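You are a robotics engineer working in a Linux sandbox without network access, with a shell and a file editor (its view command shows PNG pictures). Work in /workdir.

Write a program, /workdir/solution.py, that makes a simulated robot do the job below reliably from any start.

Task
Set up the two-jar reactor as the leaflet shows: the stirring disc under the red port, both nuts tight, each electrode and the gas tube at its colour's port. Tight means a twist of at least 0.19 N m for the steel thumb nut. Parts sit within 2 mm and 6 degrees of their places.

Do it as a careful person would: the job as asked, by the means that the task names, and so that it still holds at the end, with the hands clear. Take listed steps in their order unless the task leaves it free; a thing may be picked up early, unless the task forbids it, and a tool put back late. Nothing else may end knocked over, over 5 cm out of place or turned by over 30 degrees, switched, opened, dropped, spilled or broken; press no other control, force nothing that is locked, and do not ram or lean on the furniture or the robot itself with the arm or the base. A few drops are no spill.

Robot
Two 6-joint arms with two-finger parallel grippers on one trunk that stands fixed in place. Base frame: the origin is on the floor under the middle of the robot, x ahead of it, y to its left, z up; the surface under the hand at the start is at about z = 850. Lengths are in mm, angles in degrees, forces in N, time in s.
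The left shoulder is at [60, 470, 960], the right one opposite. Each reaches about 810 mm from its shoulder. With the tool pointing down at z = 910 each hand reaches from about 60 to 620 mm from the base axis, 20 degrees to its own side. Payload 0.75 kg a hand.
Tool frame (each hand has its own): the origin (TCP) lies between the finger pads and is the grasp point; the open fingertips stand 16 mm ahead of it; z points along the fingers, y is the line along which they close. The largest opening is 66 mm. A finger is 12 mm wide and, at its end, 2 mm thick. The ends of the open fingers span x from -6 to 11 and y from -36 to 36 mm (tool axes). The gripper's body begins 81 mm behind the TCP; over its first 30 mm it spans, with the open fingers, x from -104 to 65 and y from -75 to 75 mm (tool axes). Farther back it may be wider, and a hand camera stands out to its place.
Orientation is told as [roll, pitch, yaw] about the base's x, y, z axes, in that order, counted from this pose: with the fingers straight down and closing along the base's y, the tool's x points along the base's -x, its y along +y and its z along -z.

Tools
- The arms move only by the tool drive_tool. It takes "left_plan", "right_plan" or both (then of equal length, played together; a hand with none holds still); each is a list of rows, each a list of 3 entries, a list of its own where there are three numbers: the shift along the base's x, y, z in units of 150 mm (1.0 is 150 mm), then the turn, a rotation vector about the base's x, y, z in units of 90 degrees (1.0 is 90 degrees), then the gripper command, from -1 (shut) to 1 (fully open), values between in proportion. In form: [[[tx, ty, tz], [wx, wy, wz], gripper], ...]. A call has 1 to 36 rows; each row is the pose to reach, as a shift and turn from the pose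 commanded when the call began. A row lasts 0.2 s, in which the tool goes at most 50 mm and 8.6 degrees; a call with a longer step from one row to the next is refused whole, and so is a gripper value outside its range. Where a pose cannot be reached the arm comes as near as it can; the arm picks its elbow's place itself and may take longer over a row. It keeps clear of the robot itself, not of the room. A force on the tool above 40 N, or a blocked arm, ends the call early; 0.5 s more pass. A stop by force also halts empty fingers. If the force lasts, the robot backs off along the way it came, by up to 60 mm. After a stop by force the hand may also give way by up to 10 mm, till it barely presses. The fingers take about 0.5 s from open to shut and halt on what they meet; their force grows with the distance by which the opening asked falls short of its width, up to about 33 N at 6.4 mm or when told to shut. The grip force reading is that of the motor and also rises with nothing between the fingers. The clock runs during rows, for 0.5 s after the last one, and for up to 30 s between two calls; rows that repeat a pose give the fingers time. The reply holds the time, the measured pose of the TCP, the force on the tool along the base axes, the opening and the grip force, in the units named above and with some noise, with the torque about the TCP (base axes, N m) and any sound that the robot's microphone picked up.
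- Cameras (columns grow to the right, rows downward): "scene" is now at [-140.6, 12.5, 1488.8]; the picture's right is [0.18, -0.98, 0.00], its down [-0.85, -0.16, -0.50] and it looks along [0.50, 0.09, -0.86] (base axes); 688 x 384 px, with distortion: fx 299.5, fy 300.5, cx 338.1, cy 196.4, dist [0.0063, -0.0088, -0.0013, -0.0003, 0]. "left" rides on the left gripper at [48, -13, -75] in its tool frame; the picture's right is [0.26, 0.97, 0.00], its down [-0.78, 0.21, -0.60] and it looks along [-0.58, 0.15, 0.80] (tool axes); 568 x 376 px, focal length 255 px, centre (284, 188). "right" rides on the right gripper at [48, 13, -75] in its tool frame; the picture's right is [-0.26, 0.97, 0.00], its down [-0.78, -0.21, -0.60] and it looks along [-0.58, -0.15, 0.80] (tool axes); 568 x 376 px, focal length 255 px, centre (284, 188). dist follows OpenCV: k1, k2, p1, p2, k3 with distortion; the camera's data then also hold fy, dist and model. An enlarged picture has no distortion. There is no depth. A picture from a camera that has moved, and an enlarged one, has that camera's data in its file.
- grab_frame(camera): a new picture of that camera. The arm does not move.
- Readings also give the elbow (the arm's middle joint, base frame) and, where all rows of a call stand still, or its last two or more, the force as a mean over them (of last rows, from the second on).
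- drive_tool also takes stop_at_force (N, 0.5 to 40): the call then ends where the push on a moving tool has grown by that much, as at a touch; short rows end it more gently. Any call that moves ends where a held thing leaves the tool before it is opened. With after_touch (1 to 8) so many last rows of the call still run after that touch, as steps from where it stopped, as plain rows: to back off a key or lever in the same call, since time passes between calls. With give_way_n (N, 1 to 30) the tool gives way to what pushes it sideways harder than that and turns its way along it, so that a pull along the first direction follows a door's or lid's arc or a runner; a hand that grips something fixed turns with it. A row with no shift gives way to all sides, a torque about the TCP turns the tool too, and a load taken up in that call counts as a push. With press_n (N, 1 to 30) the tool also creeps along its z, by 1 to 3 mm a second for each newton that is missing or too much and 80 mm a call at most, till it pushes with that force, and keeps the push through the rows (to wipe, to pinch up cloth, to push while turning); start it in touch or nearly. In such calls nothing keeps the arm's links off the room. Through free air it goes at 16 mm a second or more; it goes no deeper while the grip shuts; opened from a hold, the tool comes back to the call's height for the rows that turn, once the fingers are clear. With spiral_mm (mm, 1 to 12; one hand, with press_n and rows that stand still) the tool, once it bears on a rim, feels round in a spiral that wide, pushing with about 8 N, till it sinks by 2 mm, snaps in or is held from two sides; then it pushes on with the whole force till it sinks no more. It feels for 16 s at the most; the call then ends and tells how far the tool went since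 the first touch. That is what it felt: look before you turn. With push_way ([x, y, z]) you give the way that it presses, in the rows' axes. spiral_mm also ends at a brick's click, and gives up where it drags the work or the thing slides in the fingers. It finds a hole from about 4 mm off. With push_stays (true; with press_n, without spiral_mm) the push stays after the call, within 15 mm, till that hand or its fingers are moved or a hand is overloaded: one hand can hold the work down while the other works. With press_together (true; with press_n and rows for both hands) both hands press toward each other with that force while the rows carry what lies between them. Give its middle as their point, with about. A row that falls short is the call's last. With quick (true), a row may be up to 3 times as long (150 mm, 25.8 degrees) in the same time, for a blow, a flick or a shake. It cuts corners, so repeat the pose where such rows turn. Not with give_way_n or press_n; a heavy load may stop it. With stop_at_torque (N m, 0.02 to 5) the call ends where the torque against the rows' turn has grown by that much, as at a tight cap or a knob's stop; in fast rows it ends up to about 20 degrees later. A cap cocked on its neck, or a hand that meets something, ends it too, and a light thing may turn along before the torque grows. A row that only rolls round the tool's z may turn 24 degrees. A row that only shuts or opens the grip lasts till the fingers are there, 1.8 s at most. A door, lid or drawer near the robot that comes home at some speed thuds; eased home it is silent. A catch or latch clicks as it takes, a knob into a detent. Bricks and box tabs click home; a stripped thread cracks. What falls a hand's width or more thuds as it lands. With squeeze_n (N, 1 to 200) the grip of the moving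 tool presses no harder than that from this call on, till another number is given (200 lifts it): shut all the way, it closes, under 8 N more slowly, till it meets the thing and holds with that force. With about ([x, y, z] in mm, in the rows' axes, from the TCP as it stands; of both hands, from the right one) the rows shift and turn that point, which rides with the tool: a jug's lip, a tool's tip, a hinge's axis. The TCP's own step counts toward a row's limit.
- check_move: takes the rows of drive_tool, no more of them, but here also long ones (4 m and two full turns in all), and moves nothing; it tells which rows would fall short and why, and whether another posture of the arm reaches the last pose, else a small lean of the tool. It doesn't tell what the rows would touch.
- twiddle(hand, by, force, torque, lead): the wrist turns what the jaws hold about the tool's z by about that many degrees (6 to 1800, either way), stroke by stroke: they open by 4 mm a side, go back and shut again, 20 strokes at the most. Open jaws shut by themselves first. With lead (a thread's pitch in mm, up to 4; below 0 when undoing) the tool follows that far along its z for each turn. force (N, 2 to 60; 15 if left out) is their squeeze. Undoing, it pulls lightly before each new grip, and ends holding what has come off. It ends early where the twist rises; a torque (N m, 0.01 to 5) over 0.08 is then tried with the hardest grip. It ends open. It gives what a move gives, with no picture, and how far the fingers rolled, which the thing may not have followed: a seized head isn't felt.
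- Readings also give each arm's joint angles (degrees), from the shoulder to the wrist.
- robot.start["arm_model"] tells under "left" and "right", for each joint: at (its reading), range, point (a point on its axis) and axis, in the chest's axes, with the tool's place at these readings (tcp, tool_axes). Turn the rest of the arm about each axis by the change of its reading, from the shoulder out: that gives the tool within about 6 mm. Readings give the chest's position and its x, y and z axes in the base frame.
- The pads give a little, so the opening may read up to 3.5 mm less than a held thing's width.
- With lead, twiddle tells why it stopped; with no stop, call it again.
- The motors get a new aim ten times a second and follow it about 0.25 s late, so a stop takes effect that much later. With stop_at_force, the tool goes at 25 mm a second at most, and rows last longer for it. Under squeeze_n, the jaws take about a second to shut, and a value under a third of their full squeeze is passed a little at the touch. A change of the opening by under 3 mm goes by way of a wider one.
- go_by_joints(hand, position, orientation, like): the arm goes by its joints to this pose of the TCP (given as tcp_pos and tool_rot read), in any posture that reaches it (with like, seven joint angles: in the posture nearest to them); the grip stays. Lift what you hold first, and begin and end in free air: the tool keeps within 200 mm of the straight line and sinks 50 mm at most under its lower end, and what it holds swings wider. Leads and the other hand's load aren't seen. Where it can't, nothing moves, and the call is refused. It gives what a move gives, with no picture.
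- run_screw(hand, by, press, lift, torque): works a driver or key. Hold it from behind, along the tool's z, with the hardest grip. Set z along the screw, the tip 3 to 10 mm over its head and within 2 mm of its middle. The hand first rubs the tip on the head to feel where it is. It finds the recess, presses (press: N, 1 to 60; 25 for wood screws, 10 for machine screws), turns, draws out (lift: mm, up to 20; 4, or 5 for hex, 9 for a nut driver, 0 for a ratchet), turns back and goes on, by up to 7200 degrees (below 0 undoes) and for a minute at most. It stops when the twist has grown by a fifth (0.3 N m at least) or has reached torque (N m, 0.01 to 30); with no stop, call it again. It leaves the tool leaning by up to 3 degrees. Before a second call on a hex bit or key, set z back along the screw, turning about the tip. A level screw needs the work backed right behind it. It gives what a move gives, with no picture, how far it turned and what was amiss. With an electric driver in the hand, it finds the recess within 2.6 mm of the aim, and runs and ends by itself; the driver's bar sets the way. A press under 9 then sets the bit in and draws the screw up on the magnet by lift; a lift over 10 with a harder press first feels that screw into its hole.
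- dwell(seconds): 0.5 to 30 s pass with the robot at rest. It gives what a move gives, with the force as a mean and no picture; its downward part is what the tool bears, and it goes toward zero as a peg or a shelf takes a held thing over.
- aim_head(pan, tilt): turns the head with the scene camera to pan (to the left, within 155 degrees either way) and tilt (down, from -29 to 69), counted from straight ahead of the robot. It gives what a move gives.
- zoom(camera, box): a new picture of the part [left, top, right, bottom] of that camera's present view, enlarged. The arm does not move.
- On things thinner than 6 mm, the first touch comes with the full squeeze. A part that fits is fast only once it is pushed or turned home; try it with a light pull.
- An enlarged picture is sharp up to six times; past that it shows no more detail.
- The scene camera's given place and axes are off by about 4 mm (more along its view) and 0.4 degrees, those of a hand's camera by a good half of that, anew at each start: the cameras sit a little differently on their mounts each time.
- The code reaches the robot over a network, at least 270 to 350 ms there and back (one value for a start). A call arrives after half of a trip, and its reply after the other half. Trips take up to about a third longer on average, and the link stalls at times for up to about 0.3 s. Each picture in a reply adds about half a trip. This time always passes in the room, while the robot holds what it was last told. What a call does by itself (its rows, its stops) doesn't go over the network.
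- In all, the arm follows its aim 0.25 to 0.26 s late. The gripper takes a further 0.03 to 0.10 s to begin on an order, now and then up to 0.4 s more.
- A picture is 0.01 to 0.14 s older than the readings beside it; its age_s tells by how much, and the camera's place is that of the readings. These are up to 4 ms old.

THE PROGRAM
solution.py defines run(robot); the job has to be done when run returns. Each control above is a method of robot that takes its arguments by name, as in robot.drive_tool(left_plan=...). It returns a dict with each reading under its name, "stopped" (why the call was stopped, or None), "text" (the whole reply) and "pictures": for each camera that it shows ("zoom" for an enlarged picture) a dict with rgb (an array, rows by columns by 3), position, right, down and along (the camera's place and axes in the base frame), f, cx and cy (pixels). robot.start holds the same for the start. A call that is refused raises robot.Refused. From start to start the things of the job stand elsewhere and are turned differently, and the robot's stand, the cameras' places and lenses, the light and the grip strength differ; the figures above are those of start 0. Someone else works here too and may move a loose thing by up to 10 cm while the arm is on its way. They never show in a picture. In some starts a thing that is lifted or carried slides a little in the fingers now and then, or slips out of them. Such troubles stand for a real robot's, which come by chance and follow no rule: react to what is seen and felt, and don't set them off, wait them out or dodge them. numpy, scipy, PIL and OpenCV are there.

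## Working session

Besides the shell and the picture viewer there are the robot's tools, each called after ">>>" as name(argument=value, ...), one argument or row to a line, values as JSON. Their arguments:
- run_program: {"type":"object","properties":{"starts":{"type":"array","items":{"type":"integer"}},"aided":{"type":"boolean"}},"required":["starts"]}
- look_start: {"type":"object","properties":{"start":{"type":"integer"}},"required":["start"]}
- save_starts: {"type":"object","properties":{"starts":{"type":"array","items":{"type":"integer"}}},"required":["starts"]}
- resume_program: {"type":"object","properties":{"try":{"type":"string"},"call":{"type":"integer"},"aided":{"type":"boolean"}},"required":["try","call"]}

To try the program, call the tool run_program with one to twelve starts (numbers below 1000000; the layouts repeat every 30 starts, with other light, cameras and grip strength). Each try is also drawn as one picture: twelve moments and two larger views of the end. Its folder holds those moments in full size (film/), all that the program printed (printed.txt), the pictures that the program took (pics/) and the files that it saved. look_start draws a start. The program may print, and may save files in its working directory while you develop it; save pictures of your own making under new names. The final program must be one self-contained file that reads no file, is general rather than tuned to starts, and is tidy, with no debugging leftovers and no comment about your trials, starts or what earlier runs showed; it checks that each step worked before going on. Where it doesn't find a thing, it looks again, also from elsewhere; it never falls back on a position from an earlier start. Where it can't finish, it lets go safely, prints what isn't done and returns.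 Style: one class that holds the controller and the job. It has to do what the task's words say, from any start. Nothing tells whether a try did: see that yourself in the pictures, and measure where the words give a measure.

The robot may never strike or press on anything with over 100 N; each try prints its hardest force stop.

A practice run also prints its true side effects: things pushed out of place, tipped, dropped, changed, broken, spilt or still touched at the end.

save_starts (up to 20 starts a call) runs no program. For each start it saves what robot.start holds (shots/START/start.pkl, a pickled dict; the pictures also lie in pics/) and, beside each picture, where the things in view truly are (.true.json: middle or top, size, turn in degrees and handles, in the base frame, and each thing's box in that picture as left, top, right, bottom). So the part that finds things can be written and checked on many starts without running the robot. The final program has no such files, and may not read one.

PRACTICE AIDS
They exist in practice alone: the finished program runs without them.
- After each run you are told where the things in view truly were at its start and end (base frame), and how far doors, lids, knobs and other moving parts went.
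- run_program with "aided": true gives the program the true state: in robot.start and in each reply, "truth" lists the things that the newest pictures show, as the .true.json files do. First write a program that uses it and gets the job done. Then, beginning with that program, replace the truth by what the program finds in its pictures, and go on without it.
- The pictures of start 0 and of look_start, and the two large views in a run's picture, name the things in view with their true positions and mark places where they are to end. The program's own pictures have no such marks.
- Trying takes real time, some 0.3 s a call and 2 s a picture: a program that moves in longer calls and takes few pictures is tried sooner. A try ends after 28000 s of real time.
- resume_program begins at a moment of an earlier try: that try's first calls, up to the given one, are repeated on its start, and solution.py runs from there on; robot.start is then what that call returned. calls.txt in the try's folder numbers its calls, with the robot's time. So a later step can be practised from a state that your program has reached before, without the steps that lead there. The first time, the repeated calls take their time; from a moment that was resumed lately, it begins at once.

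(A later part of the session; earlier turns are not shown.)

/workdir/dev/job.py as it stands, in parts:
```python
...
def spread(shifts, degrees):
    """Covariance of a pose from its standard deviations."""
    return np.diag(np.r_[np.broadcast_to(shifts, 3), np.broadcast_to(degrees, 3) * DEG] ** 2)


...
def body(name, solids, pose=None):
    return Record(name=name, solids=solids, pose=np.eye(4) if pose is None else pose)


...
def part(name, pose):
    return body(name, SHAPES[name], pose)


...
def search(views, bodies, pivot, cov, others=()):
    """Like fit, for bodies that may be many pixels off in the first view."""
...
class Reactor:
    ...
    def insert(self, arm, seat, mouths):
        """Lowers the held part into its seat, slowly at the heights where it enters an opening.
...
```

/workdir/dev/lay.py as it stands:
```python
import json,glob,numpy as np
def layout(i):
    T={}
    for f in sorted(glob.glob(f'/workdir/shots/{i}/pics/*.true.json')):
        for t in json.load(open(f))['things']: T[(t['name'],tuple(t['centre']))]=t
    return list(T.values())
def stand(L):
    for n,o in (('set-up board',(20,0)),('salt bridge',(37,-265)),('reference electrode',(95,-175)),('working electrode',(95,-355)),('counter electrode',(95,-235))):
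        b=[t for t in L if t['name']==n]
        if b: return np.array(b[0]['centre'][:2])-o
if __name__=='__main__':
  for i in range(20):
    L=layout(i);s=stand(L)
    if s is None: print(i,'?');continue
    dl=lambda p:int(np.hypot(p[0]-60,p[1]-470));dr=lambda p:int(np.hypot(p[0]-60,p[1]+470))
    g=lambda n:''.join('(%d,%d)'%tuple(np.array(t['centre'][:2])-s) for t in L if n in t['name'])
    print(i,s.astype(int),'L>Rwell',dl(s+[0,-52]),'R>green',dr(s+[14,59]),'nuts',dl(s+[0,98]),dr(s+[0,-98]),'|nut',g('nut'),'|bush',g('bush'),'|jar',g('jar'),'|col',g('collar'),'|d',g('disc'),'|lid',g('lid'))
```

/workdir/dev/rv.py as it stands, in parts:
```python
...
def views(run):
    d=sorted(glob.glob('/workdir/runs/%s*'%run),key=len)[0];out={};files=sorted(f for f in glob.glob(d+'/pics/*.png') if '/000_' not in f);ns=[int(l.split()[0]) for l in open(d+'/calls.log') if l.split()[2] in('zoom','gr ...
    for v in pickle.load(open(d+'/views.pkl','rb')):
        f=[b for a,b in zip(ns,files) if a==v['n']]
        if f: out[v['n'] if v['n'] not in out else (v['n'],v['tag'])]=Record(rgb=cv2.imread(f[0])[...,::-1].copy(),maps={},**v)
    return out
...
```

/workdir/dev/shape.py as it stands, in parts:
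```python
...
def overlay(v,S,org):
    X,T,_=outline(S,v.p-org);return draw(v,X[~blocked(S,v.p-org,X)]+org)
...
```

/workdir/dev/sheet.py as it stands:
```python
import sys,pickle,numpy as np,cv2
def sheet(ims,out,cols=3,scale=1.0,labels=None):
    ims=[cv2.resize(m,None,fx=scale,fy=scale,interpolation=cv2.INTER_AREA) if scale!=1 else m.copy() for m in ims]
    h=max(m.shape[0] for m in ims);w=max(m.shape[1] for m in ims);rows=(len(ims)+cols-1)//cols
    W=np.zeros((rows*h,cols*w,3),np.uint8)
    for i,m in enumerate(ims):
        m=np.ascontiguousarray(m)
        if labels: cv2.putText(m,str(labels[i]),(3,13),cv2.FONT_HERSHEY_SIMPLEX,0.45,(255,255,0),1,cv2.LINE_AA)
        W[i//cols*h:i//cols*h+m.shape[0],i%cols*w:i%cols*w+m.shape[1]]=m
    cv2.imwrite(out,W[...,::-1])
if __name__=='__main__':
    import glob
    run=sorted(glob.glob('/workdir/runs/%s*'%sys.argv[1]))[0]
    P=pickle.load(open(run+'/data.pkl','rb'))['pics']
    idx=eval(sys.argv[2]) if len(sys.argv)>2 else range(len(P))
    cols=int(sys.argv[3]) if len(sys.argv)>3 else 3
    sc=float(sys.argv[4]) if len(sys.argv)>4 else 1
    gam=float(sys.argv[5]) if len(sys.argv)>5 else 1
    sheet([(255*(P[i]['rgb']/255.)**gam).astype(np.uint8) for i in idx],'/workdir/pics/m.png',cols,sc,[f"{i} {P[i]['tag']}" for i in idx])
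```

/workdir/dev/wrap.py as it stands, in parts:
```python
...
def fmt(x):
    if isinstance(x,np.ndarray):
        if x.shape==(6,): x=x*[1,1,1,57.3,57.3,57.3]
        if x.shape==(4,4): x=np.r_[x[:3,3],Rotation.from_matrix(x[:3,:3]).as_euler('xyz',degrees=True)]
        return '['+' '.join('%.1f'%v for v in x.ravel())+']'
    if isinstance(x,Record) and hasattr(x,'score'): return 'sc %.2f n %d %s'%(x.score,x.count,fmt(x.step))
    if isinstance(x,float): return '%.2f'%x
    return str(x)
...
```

```bash
cd /workdir; sed -n 1,368p src/a_geometry.py; cat dev/ed.py dev/rv.py; grep -h " turned " runs/041*/log.txt | sed 's/.*turned [^[]*\[//; s/\].*//' | awk '{print int(sqrt($1*$1+$2*$2))}' | sort -n | uniq -c
```

```text
"""Sets up the two-jar reactor.

Lengths are in mm, poses are 4 x 4 matrices. The work frame has its origin on the mat under the
middle of the stand, x away from the robot, y to the left and z up. The joint readings are off by
some degrees, so each arm is calibrated against the set-up board in every picture that it takes.
"""
from contextlib import suppress
from copy import copy
from functools import cache
from types import SimpleNamespace as Record

import cv2
import numpy as np
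from numpy.linalg import inv, norm
from scipy.spatial.transform import Rotation

cv2.setNumThreads(1)

DEG = np.pi / 180
X, Y, Z = 0, 1, 2
UP = np.array([0., 0., 1.])


# ---------------------------------------------------------------- poses

def shift(x=0., y=0., z=0.):
    """A shift; an array of x gives an array of poses."""
    T = np.zeros(np.shape(x) + (4, 4)) + np.eye(4)
    T[..., X, 3], T[..., Y, 3], T[..., Z, 3] = x, y, z
    return T


def spin(axis, angle):
    """A turn about a coordinate axis; an array of angles gives an array of poses."""
    i, j = (axis + 1) % 3, (axis + 2) % 3
    T = np.tile(np.eye(4), np.shape(angle) + (1, 1))
    T[..., i, i] = T[..., j, j] = np.cos(angle)
    T[..., j, i] = np.sin(angle)
    T[..., i, j] = -np.sin(angle)
    return T


@cache
def compass(count):
    """That many turns about z, evenly spread."""
    return spin(Z, np.arange(count) * 2 * np.pi / count)


def framed(axes, origin):
    T = shift(*origin)
    T[:3, :3] = Rotation.from_matrix(axes).as_matrix()
    return T


def gap(goal, pose):
    """The shift and the rotation vector that take pose to goal."""
    turn = Rotation.from_matrix(goal[:3, :3] @ pose[:3, :3].T).as_rotvec()
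    return np.r_[goal[:3, 3] - pose[:3, 3], turn]


def nudged(pose, step):
    """The pose after a shift and a turn about its own origin, both in the outer axes."""
    T = shift(*(pose[:3, 3] + step[:3]))
    T[:3, :3] = cv2.Rodrigues(np.array(step[3:], float))[0] @ pose[:3, :3]
    return T


def carry(pose, points):
    return points @ pose[..., :3, :3].swapaxes(-1, -2) + pose[..., None, :3, 3]


def point(pose, x=0., y=0., z=0.):
    return pose[..., :3, :] @ [x, y, z, 1.]


def unit(v):
    return v / (norm(v, axis=-1, keepdims=True) + 1e-12)


def lean(pose):
    """Degrees between the pose's z and the vertical."""
    return np.arccos(np.clip(pose[..., 2, 2], -1, 1)) / DEG


def grid(xs, ys, step, height=0.):
    x, y = np.meshgrid(np.arange(*xs, step), np.arange(*ys, step))
    return np.c_[x.ravel(), y.ravel(), np.full(x.size, height)]


def spread(shifts, degrees):
    """Covariance of a pose from its standard deviations."""
    return np.diag(np.r_[np.broadcast_to(shifts, 3), np.broadcast_to(degrees, 3) * DEG] ** 2)


def turned_spread(cov, pose):
    """A covariance told in the axes of pose, in the outer axes."""
    R = np.kron(np.eye(2), pose[:3, :3])
    return R @ cov @ R.T


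# ---------------------------------------------------------------- solids

def tube(radius, low, high, bore=0., x=0., y=0.):
    return Record(kind='tube', a=np.array([x, y, low], float), b=np.array([x, y, high], float),
                  radius=radius, bore=bore, skins={})


def rod(a, b, radius):
    """A cylinder whose ends show no edge."""
    return Record(kind='rod', a=np.array(a, float), b=np.array(b, float), radius=radius, bore=0.,
                  skins={})


def ring(radius, z, x=0., y=0.):
    """A circle on a level face: a hole's rim or a colour mark."""
    return Record(kind='ring', a=np.array([x, y, z], float), radius=radius)


def block(low, high, corner=0.):
    return Record(kind='block', a=np.array(low, float), b=np.array(high, float), corner=corner,
                  normals=np.r_[np.eye(3), -np.eye(3)], bounds=np.r_[high, np.negative(low)],
                  skins={})


def wedge(faces):
    """A convex solid given by rows (normal, bound); it only hides what lies behind it."""
    faces = np.array(faces, float)
    return Record(kind='wedge', normals=faces[:, :3], bounds=faces[:, 3])


def wire(a, b):
    return Record(kind='wire', a=np.array(a, float), b=np.array(b, float))


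def body(name, solids, pose=None):
    return Record(name=name, solids=solids, pose=np.eye(4) if pose is None else pose)


def without(bodies, *some):
    return [b for b in bodies if not any(b is one for one in some)]


def outline(solids, eye):
    """Points and tangents of the edges and silhouettes of solids, as seen from eye."""
    points, tangents = [], []

    def circle(centre, radius):
        turns = compass(int(11 * radius ** .5))
        points.append(centre + radius * turns[:, :3, X])
        tangents.append(turns[:, :3, Y])

    def line(a, b, trim=0.):
        length = norm(b - a)
        if length > 2 * trim + 1:
            count = int(3 * length ** .5)
            along = trim + (length - 2 * trim) * (np.arange(count)[:, None] + .5) / count
            points.append(a + along * (b - a) / length)
            tangents.append(np.tile((b - a) / length, (count, 1)))

    for s in solids:
        if s.kind == 'ring':
            circle(s.a, s.radius)
        elif s.kind == 'wire':
            line(s.a, s.b)
        elif s.kind == 'block':
            for k in range(3):
                for first in (s.a, s.b):
                    for second in (s.a, s.b):
                        ends = np.array([s.a, s.b])
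                        ends[:, k - 1], ends[:, k - 2] = first[k - 1], second[k - 2]
                        line(*ends, s.corner)
        elif s.kind in ('tube', 'rod'):
            if s.kind == 'tube':
                for radius in filter(None, (s.radius, s.bore)):
                    circle(s.a, radius)
                    circle(s.b, radius)
            axis = unit(s.b - s.a)
            side = eye - s.a - (eye - s.a) @ axis * axis
            c = s.radius / (norm(side) + 1e-9)
            if c < 1:
                across = np.cross(axis, unit(side)) * (1 - c * c) ** .5
                for offset in (c * unit(side) + across, c * unit(side) - across):
                    line(s.a + s.radius * offset, s.b + s.radius * offset)
    return np.vstack(points), np.vstack(tangents)


def hidden(bodies, eye, points):
    """Which points some body hides from eye."""
    covered = np.zeros(len(points), bool)
    for b in bodies:
        back = inv(b.pose)
        start = point(back, *eye)
        rays = carry(back, points) - start
        length = norm(rays, axis=1)
        rays /= length[:, None]
        for s in b.solids:
            if s.kind in ('block', 'wedge'):
                slope = rays @ s.normals.T + 1e-9
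                cross = (s.bounds - s.normals @ start) / slope
                enter = np.where(slope < 0, cross, 0).max(1)
                leave = np.where(slope > 0, cross, length[:, None]).min(1)
                covered |= np.minimum(leave, length) - np.maximum(enter, 0) > .4
            elif s.kind in ('tube', 'rod'):
                axis = unit(s.b - s.a)
                height, slope = (start - s.a) @ axis, rays @ axis + 1e-9
                ends = np.sort([-height / slope, (norm(s.b - s.a) - height) / slope], axis=0)
                enter, leave = np.maximum(ends[0], 0), np.minimum(ends[1], length)
                side, flat = start - s.a - height * axis, rays - slope[:, None] * axis
                A, B = (flat * flat).sum(1) + 1e-12, flat @ side
                radii = np.array([[s.radius - .05], [s.bore + .05]])
                root = np.sqrt(np.maximum(B * B - A * (side @ side - radii ** 2), 0))
                inside = np.minimum((root - B) / A, leave) - np.maximum((-root - B) / A, enter)
                covered |= inside[0] - np.maximum(inside[1], 0) > .4
    return covered


def skin(solids, step):
    """Points on the surfaces of solids, about step apart."""
    def spaced(low, high):
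        return np.linspace(low, high, int(np.ceil(abs(high - low) / step)) + 1)

    def surface(s):
        if s.kind == 'block':
            lines = list(map(spaced, s.a, s.b))
            faces = [lines[:k] + [[s.a[k], s.b[k]]] + lines[k + 1:] for k in range(3)]
            return [np.stack(np.meshgrid(*face), -1).reshape(-1, 3) for face in faces]
        axis = unit(s.b - s.a)
        u = unit(np.cross(axis, [1, .001, 0]))
        t = np.linspace(0, 2 * np.pi, 4 * max(2, int(1.8 * s.radius / step)), endpoint=False)
        radial = np.cos(t)[:, None] * u + np.sin(t)[:, None] * np.cross(axis, u)
        return ([s.a + h * axis + s.radius * radial for h in spaced(0, norm(s.b - s.a))]
                + [end + r * radial for end in (s.a, s.b) for r in spaced(s.bore, s.radius)])

    solids = [s for s in solids if s.kind in ('block', 'tube', 'rod')]
    for s in solids:
        if step not in s.skins:
            s.skins[step] = np.vstack(surface(s))
    return np.vstack([s.skins[step] for s in solids])


# ---------------------------------------------------------------- the arm and its hand

SIDES = {'left': 1, 'right': -1}
AXES = (Z, Y, Y, Z, Y, Z)
LINKS = np.array([[0, 0, 0], [59.55, 0, 300], [0, 0, 300], [0, 0, 0], [0, 0, 0], [0, 0, 199.7]])
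JOINT_RANGE = np.array([[-120, -95, 23, -160, 14, -165], [120, 64, 170, 160, 120, 165]]) * DEG
FRICTION_LAG = np.array([.17, .6, .33, .12, .12, .12]) * DEG
CREEP_ROWS = 4
EASY_REACH = 580.
LONGEST_ROW = np.array([48, 8.2 * DEG])
DOWN = spin(Y, np.pi)
WIDEST = 66.
FINGER_TIP = 16.
PAD_MIDDLE = 3.7
FINGER_EDGE = 8.6

# An arm's errors: 6 joint offsets, 7 link shifts, the base's and the tool's turn, and a small
# remainder of the pose that holds only near the present posture.
OFFSETS, SHIFTS, BASE_TURN, TOOL_TURN, REMAINDER = (
    slice(0, 6), slice(6, 27), slice(27, 30), slice(30, 33), slice(33, 39))
ERROR_SIZES = np.r_[[3 * DEG] * 6, [10] * 3, [2.5] * 15, [3] * 3, [.4 * DEG] * 3, [.3 * DEG] * 3,
                    [.4] * 3, [.12 * DEG] * 3]
SLIDE_ERRORS = np.r_[[0] * 6, 2.5, 2.5, 1, [0] * 18, [.15 * DEG] * 2, .4 * DEG, [0] * 9]


def forward(joints, errors=np.zeros(39)):
    """The tool's pose from the shoulder, and how it changes with each of the errors."""
    shifts = errors[SHIFTS].reshape(7, 3)
    frames = [nudged(np.eye(4), np.r_[shifts[0], errors[BASE_TURN]])]
    pivots = []
    for axis, angle, link in zip(AXES, joints + errors[OFFSETS], LINKS + shifts[1:]):
        pivots.append((frames[-1][:3, axis], frames[-1][:3, 3]))
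        frames.append(frames[-1] @ spin(axis, angle) @ shift(*link))
    tool = frames[-1] @ nudged(np.eye(4), np.r_[0, 0, 0, errors[TOOL_TURN]])
    pivots += [(axis, shifts[0]) for axis in np.eye(3)]
    axes, centres = np.array(pivots).swapaxes(0, 1)
    swings = np.c_[np.cross(axes, tool[:3, 3] - centres), axes].T
    slopes = np.zeros((6, 39))
    slopes[:, OFFSETS], slopes[:, BASE_TURN] = swings[:, :6], swings[:, 6:]
    slopes[:3, SHIFTS] = np.hstack([frame[:3, :3] for frame in frames])
    slopes[3:, TOOL_TURN] = tool[:3, :3]
    slopes[:, REMAINDER] = np.eye(6)
    return nudged(tool, errors[REMAINDER]), slopes


def inverse(tool):
    """Joint angles, elbow up, for tool poses told from the shoulder."""
    upper, fore = norm(LINKS[1]), norm(LINKS[2])
    bend = np.arctan2(LINKS[1, X], LINKS[1, Z])
    wrist = point(tool, z=-LINKS[5, Z])
    span = norm(wrist, axis=-1)
    waist = np.arctan2(wrist[..., Y], wrist[..., X])
    slant = np.arccos(wrist[..., Z] / span)
    spare = (upper ** 2 - fore ** 2) / span
    shoulder = slant - np.arccos(np.clip((span + spare) / (2 * upper), -1, 1)) - bend
    forearm = slant + np.arccos(np.clip((span - spare) / (2 * fore), -1, 1))
    M = spin(Y, -forearm) @ spin(Z, -waist) @ tool
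    return np.stack([waist, shoulder, forearm - shoulder, np.arctan2(M[..., 1, 2], M[..., 0, 2]),
                     lean(M) * DEG, np.arctan2(M[..., 2, 1], -M[..., 2, 0])], -1)


def camera_mount(side):
    axes = np.array([[.256, .9667, 0], [-.7756, .2054, -.5968], [-.577, .1527, .8024]])
    if side < 0:
        axes *= [[-1, 1, -1], [1, -1, 1], [1, -1, 1]]
    return framed(axes.T, (47.6, -12.66 * side, -74.8))


def finger_edges(opening):
    """The sharp edges of the fingertips, in the tool frame."""
    wires = []
    for s in (-1, 1):
        front = np.array([8.56, s * (opening / 2 - .11), 16.])
        back = np.array([-1.17, s * (opening / 2 - .11), 16.1])
        outer = front + [0, s * 2.19, 0]
        inner_way, outer_way = np.array([-.361, s * .1, -1]), np.array([.202, s * .428, -1])
        wires += [wire(front - [1.5, 0, 0], back + [1.5, 0, 0]),
                  wire(back + 2 * inner_way, back + 55 * inner_way),
                  wire(outer + 2 * outer_way, outer + 28 * outer_way)]
    return wires


def finger_covers(opening):
    """Convex covers of the fingers, a little too large."""
    return [wedge([[0, 0, 1, 16.6], [0, 0, -1, 85], [-1, 0, .37, 7.8], [1, 0, .29, 13.9],
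                   [0, -s, -.08, -opening / 2 - .7], [0, s, .47, opening / 2 + 10.4]])
            for s in (-1, 1)]


HAND_BODY = skin([block((-18, -75, -105), (18, 75, -81)), block((-33, -38, -140), (25, 38, -81)),
                  block((45, -23, -92), (65, 23, -70)), block((-104, -21, -135), (-50, 21, -86)),
                  rod((0, 0, -140), (0, 0, -235), 36)], 12)


def hand_points(opening):
    """Points on the hand in the tool frame, and the room that each of them likes to have."""
    points = []
    for back in (0, 3, 6, 9, 12, 15, 18, 21, 25, 32, 40, 50, 62, 75, 88):
        low, high = -1.2 - .37 * min(back, 60), 8.6 + .22 * back + .15 * max(back - 32, 0)
        thick = min(2.2 + .45 * back, 26)
        points += [(x, s * (opening / 2 + y), FINGER_TIP - back) for s in (-1, 1)
                   for x in np.linspace(low, min(high, 28), 5) for y in (.1 * back, thick)]
    points = np.r_[points, HAND_BODY]
    return points, np.interp(points[:, Z], [-80, FINGER_TIP], [13, 4])


def fingertips(opening):
    points = hand_points(opening)[0]
    return points[points[:, Z] == FINGER_TIP]


def straight(start, goal):
    """The straight way between two poses, as a function from 0 to 1."""
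    step = gap(goal, start)
    return lambda t: nudged(start, t * step)


def stepped(way, pace, least=1):
    """Poses along a way, one for each row, that start and stop gently."""
    marks = [way(t) for t in np.linspace(0, 1, 9)]
    steps = np.array([gap(b, a) for a, b in zip(marks, marks[1:])])
    rows = 8 * max(norm(steps[:, :3], axis=1).max() / pace,
                   norm(steps[:, 3:], axis=1).max() / (6 * DEG))
    if rows < .02 and not least:
        return []
    speeds = np.r_[.4, np.ones(int(rows)), .4] if rows > 1 else np.ones(1)
    speeds = np.r_[.4, speeds[1:-1], 1, .4] if speeds.sum() < rows else speeds
    return [way(t) for t in np.cumsum(speeds) / speeds.sum()]
def sub(f,a,b,n=1):
    p='/workdir/src/'+[x for x in __import__('os').listdir('/workdir/src') if x.startswith(f)][0];s=open(p).read()
    assert s.count(a)>=1,('missing',a)
    assert n!=1 or s.count(a)==1,('multiple',a)
    open(p,'w').write(s.replace(a,b))
from wrap import *
import glob
def views(run):
    d=sorted(glob.glob('/workdir/runs/%s*'%run),key=len)[0];out={};files=sorted(f for f in glob.glob(d+'/pics/*.png') if '/000_' not in f);ns=[int(l.split()[0]) for l in open(d+'/calls.log') if l.split()[2] in('zoom','grab_frame')]
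    for v in pickle.load(open(d+'/views.pkl','rb')):
        f=[b for a,b in zip(ns,files) if a==v['n']]
        if f: out[v['n'] if v['n'] not in out else (v['n'],v['tag'])]=Record(rgb=cv2.imread(f[0])[...,::-1].copy(),maps={},**v)
    return out
def tri(obs):
    A=np.zeros((3,3));b=np.zeros(3)
    for v,uv in obs:
        d=unit(v.pose[:3,:3]@np.r_[(np.array(uv)-v.centre)/v.focal,1]);M=np.eye(3)-np.outer(d,d);A+=M;b+=M@v.pose[:3,3]
    return np.linalg.solve(A,b)
     43 0
     96 1
     38 2
      4 3
      3 4
      2 5
      1 6
      1 7
      1 8
      1 14
```

```bash
cd /workdir; for d in runs/041*; do echo -n "$d: "; grep " look " $d/log.txt | awk '$6<0.55{printf "%s:%s/%s ", $1,$6,$8}' | cut -c1-300; echo; done; cat dev/t_fb.py; cat dev/sim2.py; sed -n 1,80p dev/sim.py
```

```text
runs/041_start51: 92:0.41/122 

runs/041_start52: 367:0.49/581 

runs/041_start54: 320:0.37/311 

runs/041_start55: 106:0.40/89 196:0.52/92 

runs/041_start60: 
runs/041_start62: 115:0.41/345 137:0.42/589 141:0.28/873 144:0.33/1134 159:0.29/844 170:0.41/599 181:0.37/935 188:0.37/1243 199:0.44/376 210:0.37/1045 219:0.30/390 236:0.36/1273 246:0.37/735 256:0.42/532 275:0.32/1125 285:0.46/359 296:0.33/475 306:0.40/438 316:0.34/1110 337:0.42/962 353:0.50/214 361:0.36/1016 370:0.5

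runs/041_start63: 
runs/041_start65: 
runs/041_start67: 638:0.53/432 650:0.51/211 

runs/041_start70: 
runs/041_start73: 277:0.54/969 

runs/041_start76: 614:0.47/519 722:0.51/535 

from t_scanb import *
from sheet import sheet
def dark(c): return ((c.max(1)<130)&(np.ptp(c,axis=1)<35)).mean()
lid=part('lid',LID_SEAT)
for r,ns in (('24',(842,847,873,874,876,877,883,886,892,1073)),('21',(848,858))):
  for n in ns:
    v=load('039_start'+r,n);row=[]
    for c,at in PORTS.items():
      for z in (93,102):
        seat=shift(*at,z)
        if not in_frame(v,project(v,point(seat,z=12)[None]),40)[0]: continue
        f=search([v],[part('bushing',seat)],point(seat),spread((2,2,2.5),(2,2,.5)),[lid]);f.pose=motion(f.step,point(seat))@seat
        row.append('%s%d %.2f d%.2f'%(c,z,f.score,dark(stats(v,part('bushing',f.pose),[lid]))))
    print(r,n,row)
# nut vs bushing
for n in (445,448,660,663):
    v=load('039_start40',n);ray=v.pose[:3,:3]@np.r_[(np.array([284,188])-v.centre)/v.focal,1];eye=v.pose[:3,3];at=eye+ray*(6.5-eye[2])/ray[2]
    f=matched(v,part('nut',shift(*at[:2],0)),[],3);g=matched(v,part('bushing',f.pose),[],3);print(n,fmt(at),'nut %.2f bush %.2f'%(f.score,g.score))
"""sim.py with the layout moved to another stand position: args i:x:y"""
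from sim import *
for a in sys.argv[1:]:
    i,x,y=map(int,a.split(':'));t=time.process_time();s=Sim(i);s.plans=[]
    for arm in s.arms: arm.base=shift(*arm.shoulder-np.r_[x,y,856])
    s.ground=piled(bare_table(),[s.board,s.shades[1],*[body('base',[tube(105,-110,-50),tube(70,-50,60)],arm.base) for arm in s.arms]])
    print('==',a)
    try: s.work()
    except KeyboardInterrupt: pass
    print(' '.join(s.plans),'| t %d cpu %d'%(s.robot.t,time.process_time()-t),flush=True)
"""A crude kinematic stand-in for the robot with perfect vision: exercises the code paths and the planner."""
from wrap import *
import traceback
from lay import layout,stand
def perfect(*a,**k): return Record(step=np.zeros(6),cov=spread(.3,.1),score=.9,count=200)
job.search=job.fit=perfect;job.FRICTION_LAG=np.zeros(6)
job.matched=lambda view,thing,others,doubt:Record(**vars(perfect()),pose=thing.pose)
job.convincing=lambda *a:True
class Refused(Exception): pass
class Rob:
    Refused=Refused
    def __init__(s,i,owner): s.start=pickle.load(open(f'/workdir/shots/{i}/start.pkl','rb'));s.o=owner;s.n=0;s.t=0;s.pics=0
    def reply(s,stopped=None):
        r=dict(s.start);r['stopped']=stopped;s.n+=1
        for a in s.o.arms:
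            r[a.name+'_tcp_pos']=a.true[:3,3]+a.shoulder;r[a.name+'_tool_rot']=Rotation.from_matrix(a.true[:3,:3]@DOWN[:3,:3].T).as_euler('xyz',degrees=True);r[a.name+'_grip_width']=a.w
            r[a.name+'_wrist_torque']=-a.true[:3,2]*(.4 if s.o.turns>6 else 0)
        return r
    def drive_tool(s,**k):
        stopped=None
        for a in s.o.arms:
            if a.name+'_plan' in k:
                R=k[a.name+'_plan'];assert 1<=len(R)<=36;prev=a.true;s.t+=.9+.2*len(R)
                for t,w,g in R:
                    T=nudged(a.true,np.r_[np.array(t)*150,np.array(w)*90*DEG]);d=gap(T,prev);prev=T
                    if not(norm(d[:3])<=50 and (norm(d[3:])<=8.6*DEG or (norm(d[3:])<24*DEG and norm(d[:3])<1e-6))): raise Refused('step %s'%fmt(d))
                    q=inverse(T)
                    if (q<JOINT_RANGE[0]-.09).any() or (q>JOINT_RANGE[1]+.02).any(): s.o.note_once('range %s'%np.round(q/DEG))
                    if s.o.travelling:
                        P=hand_points(a.w)[0]
                        if a.held: P=np.r_[P,carry(a.held.pose,skin(a.held.solids,8))]
                        c=clearance(s.o.terrain(),carry(a.base@T,P))
                        if c.min()<0: s.o.note_once('touch at %s pt %s -> %s from %s to %s in %s'%(fmt(a.base@T),fmt(P[c.argmin()]),fmt(carry(a.base@T,P)[c.argmin()]),fmt(a.base@a.true),fmt(s.o.goal),'/'.join(f.name for f in traceback.extract_stack()[-9:-4])))
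                if a.held:
                    low=(a.base@T@a.held.pose)[2,3]
                    if s.o.floor is not None and low<s.o.floor: T=shift(z=s.o.floor-low)@T
                a.true=T;a.w=max((g+1)*33,s.o.wmin)
                if 'stop_at_torque' in k:
                    s.o.turns+=abs(Rotation.from_rotvec(np.array(R[1][1])*90*DEG).magnitude())*(len(R)-1)/6.283
                    if s.o.turns>6: stopped='torque'
        return s.reply(stopped)
    def go_by_joints(s,hand,position,orientation,like): return s.reply()
class Sim(Reactor):
    show=()
    def __init__(s,i):
        s.floor=None;s.wmin=0;s.turns=0;s.travelling=False;s.noted=-9;s.i=i
        super().__init__(Rob(i%20,s));s.org,L=pickle.load(open('/workdir/dev/db.pkl','rb'))[i];s.loose=[part(*x) for x in L]
        for arm in s.arms: arm.base=shift(*arm.shoulder-s.org);arm.true=arm.read=shift(270,10*arm.side,210)@DOWN;arm.parked=True;arm.w=66
        bases=[body('base',[tube(105,-110,-50),tube(70,-50,60)],arm.base) for arm in s.arms]
        s.ground=piled(bare_table(),[s.board,s.shades[1],*bases]);s.unknown=[]
        s.spots=free_ground(s.terrain(things=[s.stand]),16,6)+12*UP;s.likely=np.ones(len(s.spots));s.wish=s.likely.copy()
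    def survey(s): pass
    def look_for(s,*a): pass
    def let_go(s): raise KeyboardInterrupt
    def note_once(s,m):
        if s.robot.n>s.noted+3: print('   !',s.robot.n,s.todo[0].name if s.todo else '',m)
        s.noted=s.robot.n
    def travel(s,*a):
        s.travelling=True;s.goal=a[1];super().travel(*a);s.travelling=False
    def picture(s,arm,*a): s.robot.pics+=1;return s.aimed(arm,view_of(s.robot.start['pictures'][arm.name],None))
    def take(s,way): s.wmin=GRIPS[way.thing.name].width-1;s.floor=None;super().take(way)
    def pull_out(s): s.wmin=0;super().pull_out()
    def draw_board(s): s.wmin=0;super().draw_board()
    def follow_board(s):
        for arm in s.arms: s.park(arm)
        back=inv(motion([0,0,0,0,0,-28/520],np.array([20,300,0.])))
        for arm in s.arms: arm.base=back@arm.base
        for b in [s.shades[1]]+[b for b in s.loose if past_mat(middle(b))[0]>0]: b.pose=back@b.pose
        s.map_ground()
    def screw_on(s,nut): s.wmin=25;s.turns=0;super().screw_on(nut);s.turns=0
    def look(s,arm): return s.picture(arm)
    def insert(s,arm,seat,m): s.floor=seat[2,3];super().insert(arm,seat,m);s.floor=None
    def trace(s,*a):
        if a[0]=='plan': s.plans.append('%s:%s%d%s/%d'%(a[1][:3],a[2][0],a[3],'s%d'%a[7] if a[7] else '',a[4]))
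        if a[0]=='screw' and a[2]>1: s.plans.append('screw%d'%a[2])
        if a[0]=='pull': s.plans.append('pull%d%s'%(min(a[3],999),fmt(a[2])))
        if a[0] in s.show: print(s.robot.n,*[fmt(x) for x in a if not hasattr(x,'rgb')])
if __name__=='__main__':
    for i in sys.argv[1:]:
        t=time.process_time();s=Sim(int(i));s.plans=[];print('==',i,s.org[:2]);
```

```bash
cd /workdir/dev; cat > t_stand.py <<'E'
from rv import *
board,stand=body('board',BOARD),body('stand',STAND);shades=[body('rack',RACK_SHADE),body('leaflet',LEAFLET,LEAFLET_POSE)];lid=part('lid',LID_SEAT)
for run,ns,marks in (('041_start62',(109,115,135,137,141,144,147,159,170,181),[stand]),('041_start76',(612,614,722),[stand,lid]),('041_start52',(354,367),[stand,lid]),('041_start55',(918,),[stand,lid]),('041_start54',(320,),[stand]),('041_start67',None,[stand])):
    V=views(run)
    for n in ns or [k for k,v in V.items() if v.tag=='slid']:
        v=V[n];t=time.process_time();o=np.zeros(3);cov=spread((20,20,.5),(.2,.2,8))
        a=fit([v],marks,o,cov/400,[board,*shades]);f=search([v],marks,o,cov,[board,*shades]);print(run,n,v.tag,fmt(a),'|',fmt(f),'%.1f'%(time.process_time()-t))
E
python3 t_stand.py
```

```text
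041_start62 109 look sc 0.74 n 126 [0.1 -0.1 -0.0 0.0 -0.0 -0.0] | sc 0.73 n 126 [0.2 -0.1 -0.0 -0.0 -0.0 -0.2] 0.4
041_start62 115 look sc 0.05 n 129 [0.0 0.1 -0.0 0.0 0.0 0.0] | sc 0.78 n 276 [26.9 -32.2 0.1 -0.0 -0.0 6.2] 0.4
041_start62 135 slid sc 0.15 n 947 [0.1 -0.1 0.0 0.0 0.0 0.0] | sc 0.59 n 935 [25.3 -31.5 0.0 0.0 -0.0 6.6] 0.5
041_start62 137 look sc 0.07 n 333 [0.0 0.1 0.0 -0.0 -0.0 0.0] | sc 0.73 n 333 [27.1 -30.9 -0.0 -0.0 -0.0 5.9] 0.3
041_start62 141 look sc 0.09 n 596 [0.2 -0.1 0.0 0.0 0.0 -0.0] | sc 0.79 n 440 [26.5 -34.5 -0.2 -0.0 -0.0 6.4] 0.4
041_start62 144 look sc 0.12 n 770 [0.1 -0.2 -0.0 0.0 0.0 -0.1] | sc 0.76 n 605 [26.7 -33.9 -0.2 -0.1 -0.0 6.5] 0.4
041_start62 147 slid sc 0.15 n 947 [0.0 -0.1 0.0 0.0 0.0 0.0] | sc 0.59 n 935 [25.3 -31.5 0.0 0.0 -0.0 6.6] 0.5
041_start62 159 look sc 0.08 n 429 [0.1 0.0 0.0 -0.0 0.0 0.0] | sc 0.75 n 454 [27.7 -33.7 -0.0 -0.0 0.0 6.8] 0.4
041_start62 170 look sc 0.05 n 349 [-0.1 0.1 0.0 -0.0 -0.0 -0.0] | sc 0.74 n 356 [27.0 -30.9 -0.1 -0.0 -0.0 5.9] 0.4
041_start62 181 look sc 0.10 n 590 [0.1 -0.0 -0.0 0.0 0.0 -0.0] | sc 0.84 n 510 [25.5 -31.2 -0.4 -0.0 0.0 6.7] 0.4
041_start76 612 slid sc 0.03 n 1142 [0.0 0.1 0.0 -0.0 0.0 0.0] | sc 0.08 n 1185 [7.1 14.6 0.0 -0.0 -0.0 4.8] 0.4
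041_start76 614 look sc 0.07 n 310 [0.2 0.3 0.0 -0.0 0.0 0.0] | sc 0.16 n 334 [28.5 39.5 0.0 -0.0 0.0 -1.7] 0.5
041_start76 722 look sc 0.08 n 217 [-0.2 -0.1 -0.0 0.0 -0.0 -0.0] | sc 0.17 n 338 [33.9 17.3 0.1 -0.0 0.0 -0.3] 0.5
041_start52 354 slid sc 0.05 n 1065 [-0.0 -0.2 -0.0 0.0 0.0 -0.0] | sc 0.08 n 1050 [-33.7 -48.0 -0.0 0.0 -0.0 0.4] 0.4
041_start52 367 look sc 0.10 n 857 [-0.2 0.0 0.0 -0.0 -0.0 -0.1] | sc 0.15 n 718 [8.8 -23.5 -0.0 0.0 -0.0 16.0] 0.5
041_start55 918 slid sc 0.45 n 1151 [0.0 -0.6 0.0 0.0 0.0 -0.0] | sc 0.47 n 1154 [1.5 -1.3 0.0 0.0 0.0 1.3] 0.4
041_start54 320 look sc 0.10 n 541 [0.2 -0.1 -0.0 0.0 0.0 -0.1] | sc 0.14 n 594 [8.1 3.0 0.0 0.0 -0.0 4.1] 0.5
041_start67 115 slid sc 0.16 n 914 [0.6 -0.3 0.0 0.0 0.0 0.1] | sc 0.20 n 927 [3.6 17.5 0.0 -0.0 -0.0 -5.3] 0.4
041_start67 169 slid sc 0.04 n 914 [-0.0 -0.0 -0.0 -0.0 -0.0 -0.0] | sc 0.06 n 884 [7.2 -51.6 -0.0 0.0 0.0 0.1] 0.4
```

```bash
cd /workdir; for r in 76 52 55 62 67; do echo $r $(ls runs/041_start$r/pics/*.png | wc -l) $(ls keep/041_start$r/pics/*.png | wc -l) $(grep -cE " (zoom|grab_frame) " runs/041_start$r/calls.log); done; ls runs/041_start76/pics | head -20; ls runs/041_start76/pics | tail; cat runs/041_start76/pics/$(ls runs/041_start76/pics | grep json | tail -1)
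```

```text
76 215 215 212
52 235 235 232
55 205 205 202
62 318 318 315
67 204 204 201
000_left.json
000_left.png
000_right.json
000_right.png
000_scene.json
000_scene.png
006_zoom.json
006_zoom.png
009_left.json
009_left.png
010_zoom.json
010_zoom.png
011_zoom.json
011_zoom.png
012_zoom.json
012_zoom.png
013_zoom.json
013_zoom.png
014_zoom.json
014_zoom.png
950_left.json
950_left.png
951_zoom.json
951_zoom.png
966_zoom.json
966_zoom.png
977_zoom.json
977_zoom.png
989_zoom.json
989_zoom.png
{"position": [386.2, 181.1, 1142.0], "right": [-0.9762, -0.0182, 0.2161], "down": [-0.0591, 0.981, -0.1843], "along": [-0.2086, -0.1928, -0.9589], "f": 913.8, "cx": 271.7, "cy": 278.9, "age_s": 0.091}
```

```bash
cd /workdir/dev; cat > /tmp/a.py <<'E'
import sys;sys.path.insert(0,'/workdir/dev')
from rv import *
from sheet import sheet
stand=body('stand',STAND);lid=part('lid',LID_SEAT)
V=views('041_start76');W=views('041_start67')
sheet([overlay(v,[stand,lid]) for v in (V[612],V[614],W[115],W[169])]+[cv2.imread('/workdir/runs/041_start76/ov/%s.jpg'%n)[...,::-1] for n in('612_slid','614_look')],'/workdir/pics/m.png',2,1.3,list('abcdef'))
E
python3 /tmp/a.py
```

```text
(no output)
```

View /workdir/pics/m.png

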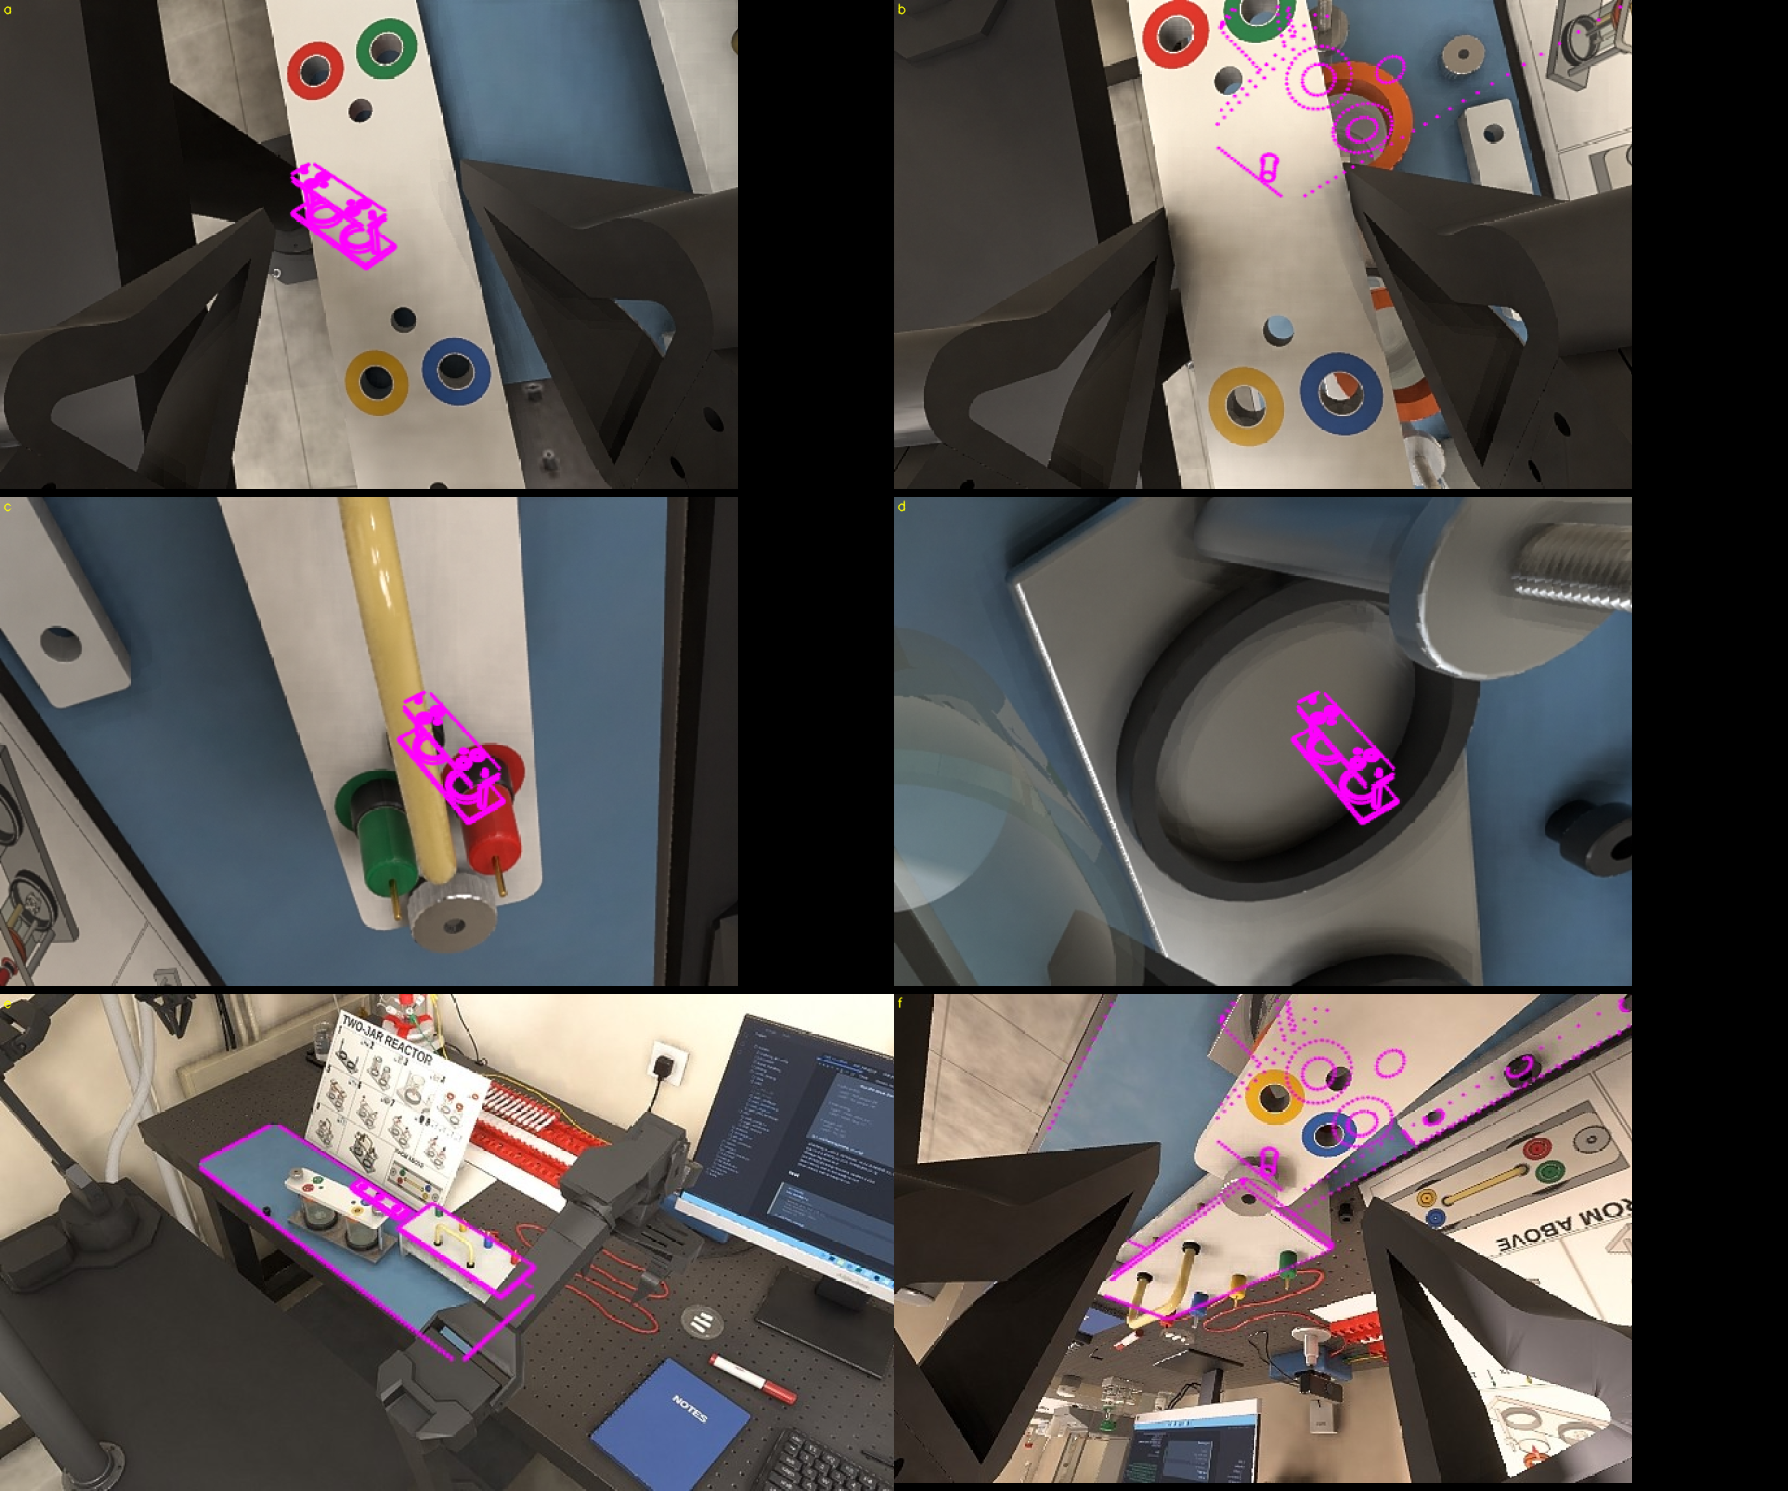

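```bash
cd /workdir/dev; sed -i "s|files=sorted(f for f in glob.glob(d+'/pics/\*.png') if '/000_' not in f)|files=sorted((f for f in glob.glob(d+'/pics/*.png') if '/000_' not in f),key=lambda f:int(os.path.basename(f).split('_')[0]))|" rv.py; grep -n files= rv.py | cut -c1-260; python3 t_stand.py | tail -9
```

```text
4:    d=sorted(glob.glob('/workdir/runs/%s*'%run),key=len)[0];out={};files=sorted((f for f in glob.glob(d+'/pics/*.png') if '/000_' not in f),key=lambda f:int(os.path.basename(f).split('_')[0]));ns=[int(l.split()[0]) for l in open(d+'/calls.log') if l.split()[
041_start76 612 slid sc 0.18 n 1142 [0.0 -0.4 -0.0 0.0 0.0 0.0] | sc 0.63 n 1211 [-14.9 -15.8 0.0 0.0 0.0 10.2] 0.4
041_start76 614 look sc 0.09 n 310 [0.1 0.2 -0.0 -0.0 -0.0 0.0] | sc 0.75 n 322 [-14.3 -16.5 0.2 0.0 -0.1 10.0] 0.3
041_start76 722 look sc 0.08 n 216 [-0.1 -0.1 0.0 0.0 -0.0 -0.0] | sc 0.72 n 246 [-21.2 -18.1 0.1 -0.0 -0.0 7.7] 0.4
041_start52 354 slid sc 0.66 n 1065 [0.1 0.2 0.0 0.0 0.0 -0.1] | sc 0.67 n 1069 [-0.1 0.2 0.0 0.0 0.0 -0.1] 0.4
041_start52 367 look sc 0.09 n 854 [-0.2 0.0 -0.0 0.0 -0.0 -0.1] | sc 0.12 n 890 [13.6 -14.3 0.0 0.0 -0.0 -0.1] 0.5
041_start55 918 slid sc 0.45 n 1151 [0.0 -0.6 0.0 0.0 0.0 -0.0] | sc 0.47 n 1154 [1.5 -1.3 0.0 0.0 0.0 1.3] 0.4
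041_start54 320 look sc 0.13 n 541 [0.1 0.1 -0.0 -0.0 -0.0 0.0] | sc 0.13 n 479 [56.6 45.7 0.0 0.0 -0.0 -6.7] 0.5
041_start67 115 slid sc 0.66 n 914 [-0.3 -0.1 0.0 0.0 0.0 0.2] | sc 0.65 n 914 [-0.5 -0.2 0.1 0.1 0.0 0.4] 0.4
041_start67 169 slid sc 0.66 n 914 [-0.2 -0.3 -0.0 0.0 0.0 0.1] | sc 0.66 n 914 [-0.3 -0.5 0.1 0.1 0.0 0.3] 0.4
```

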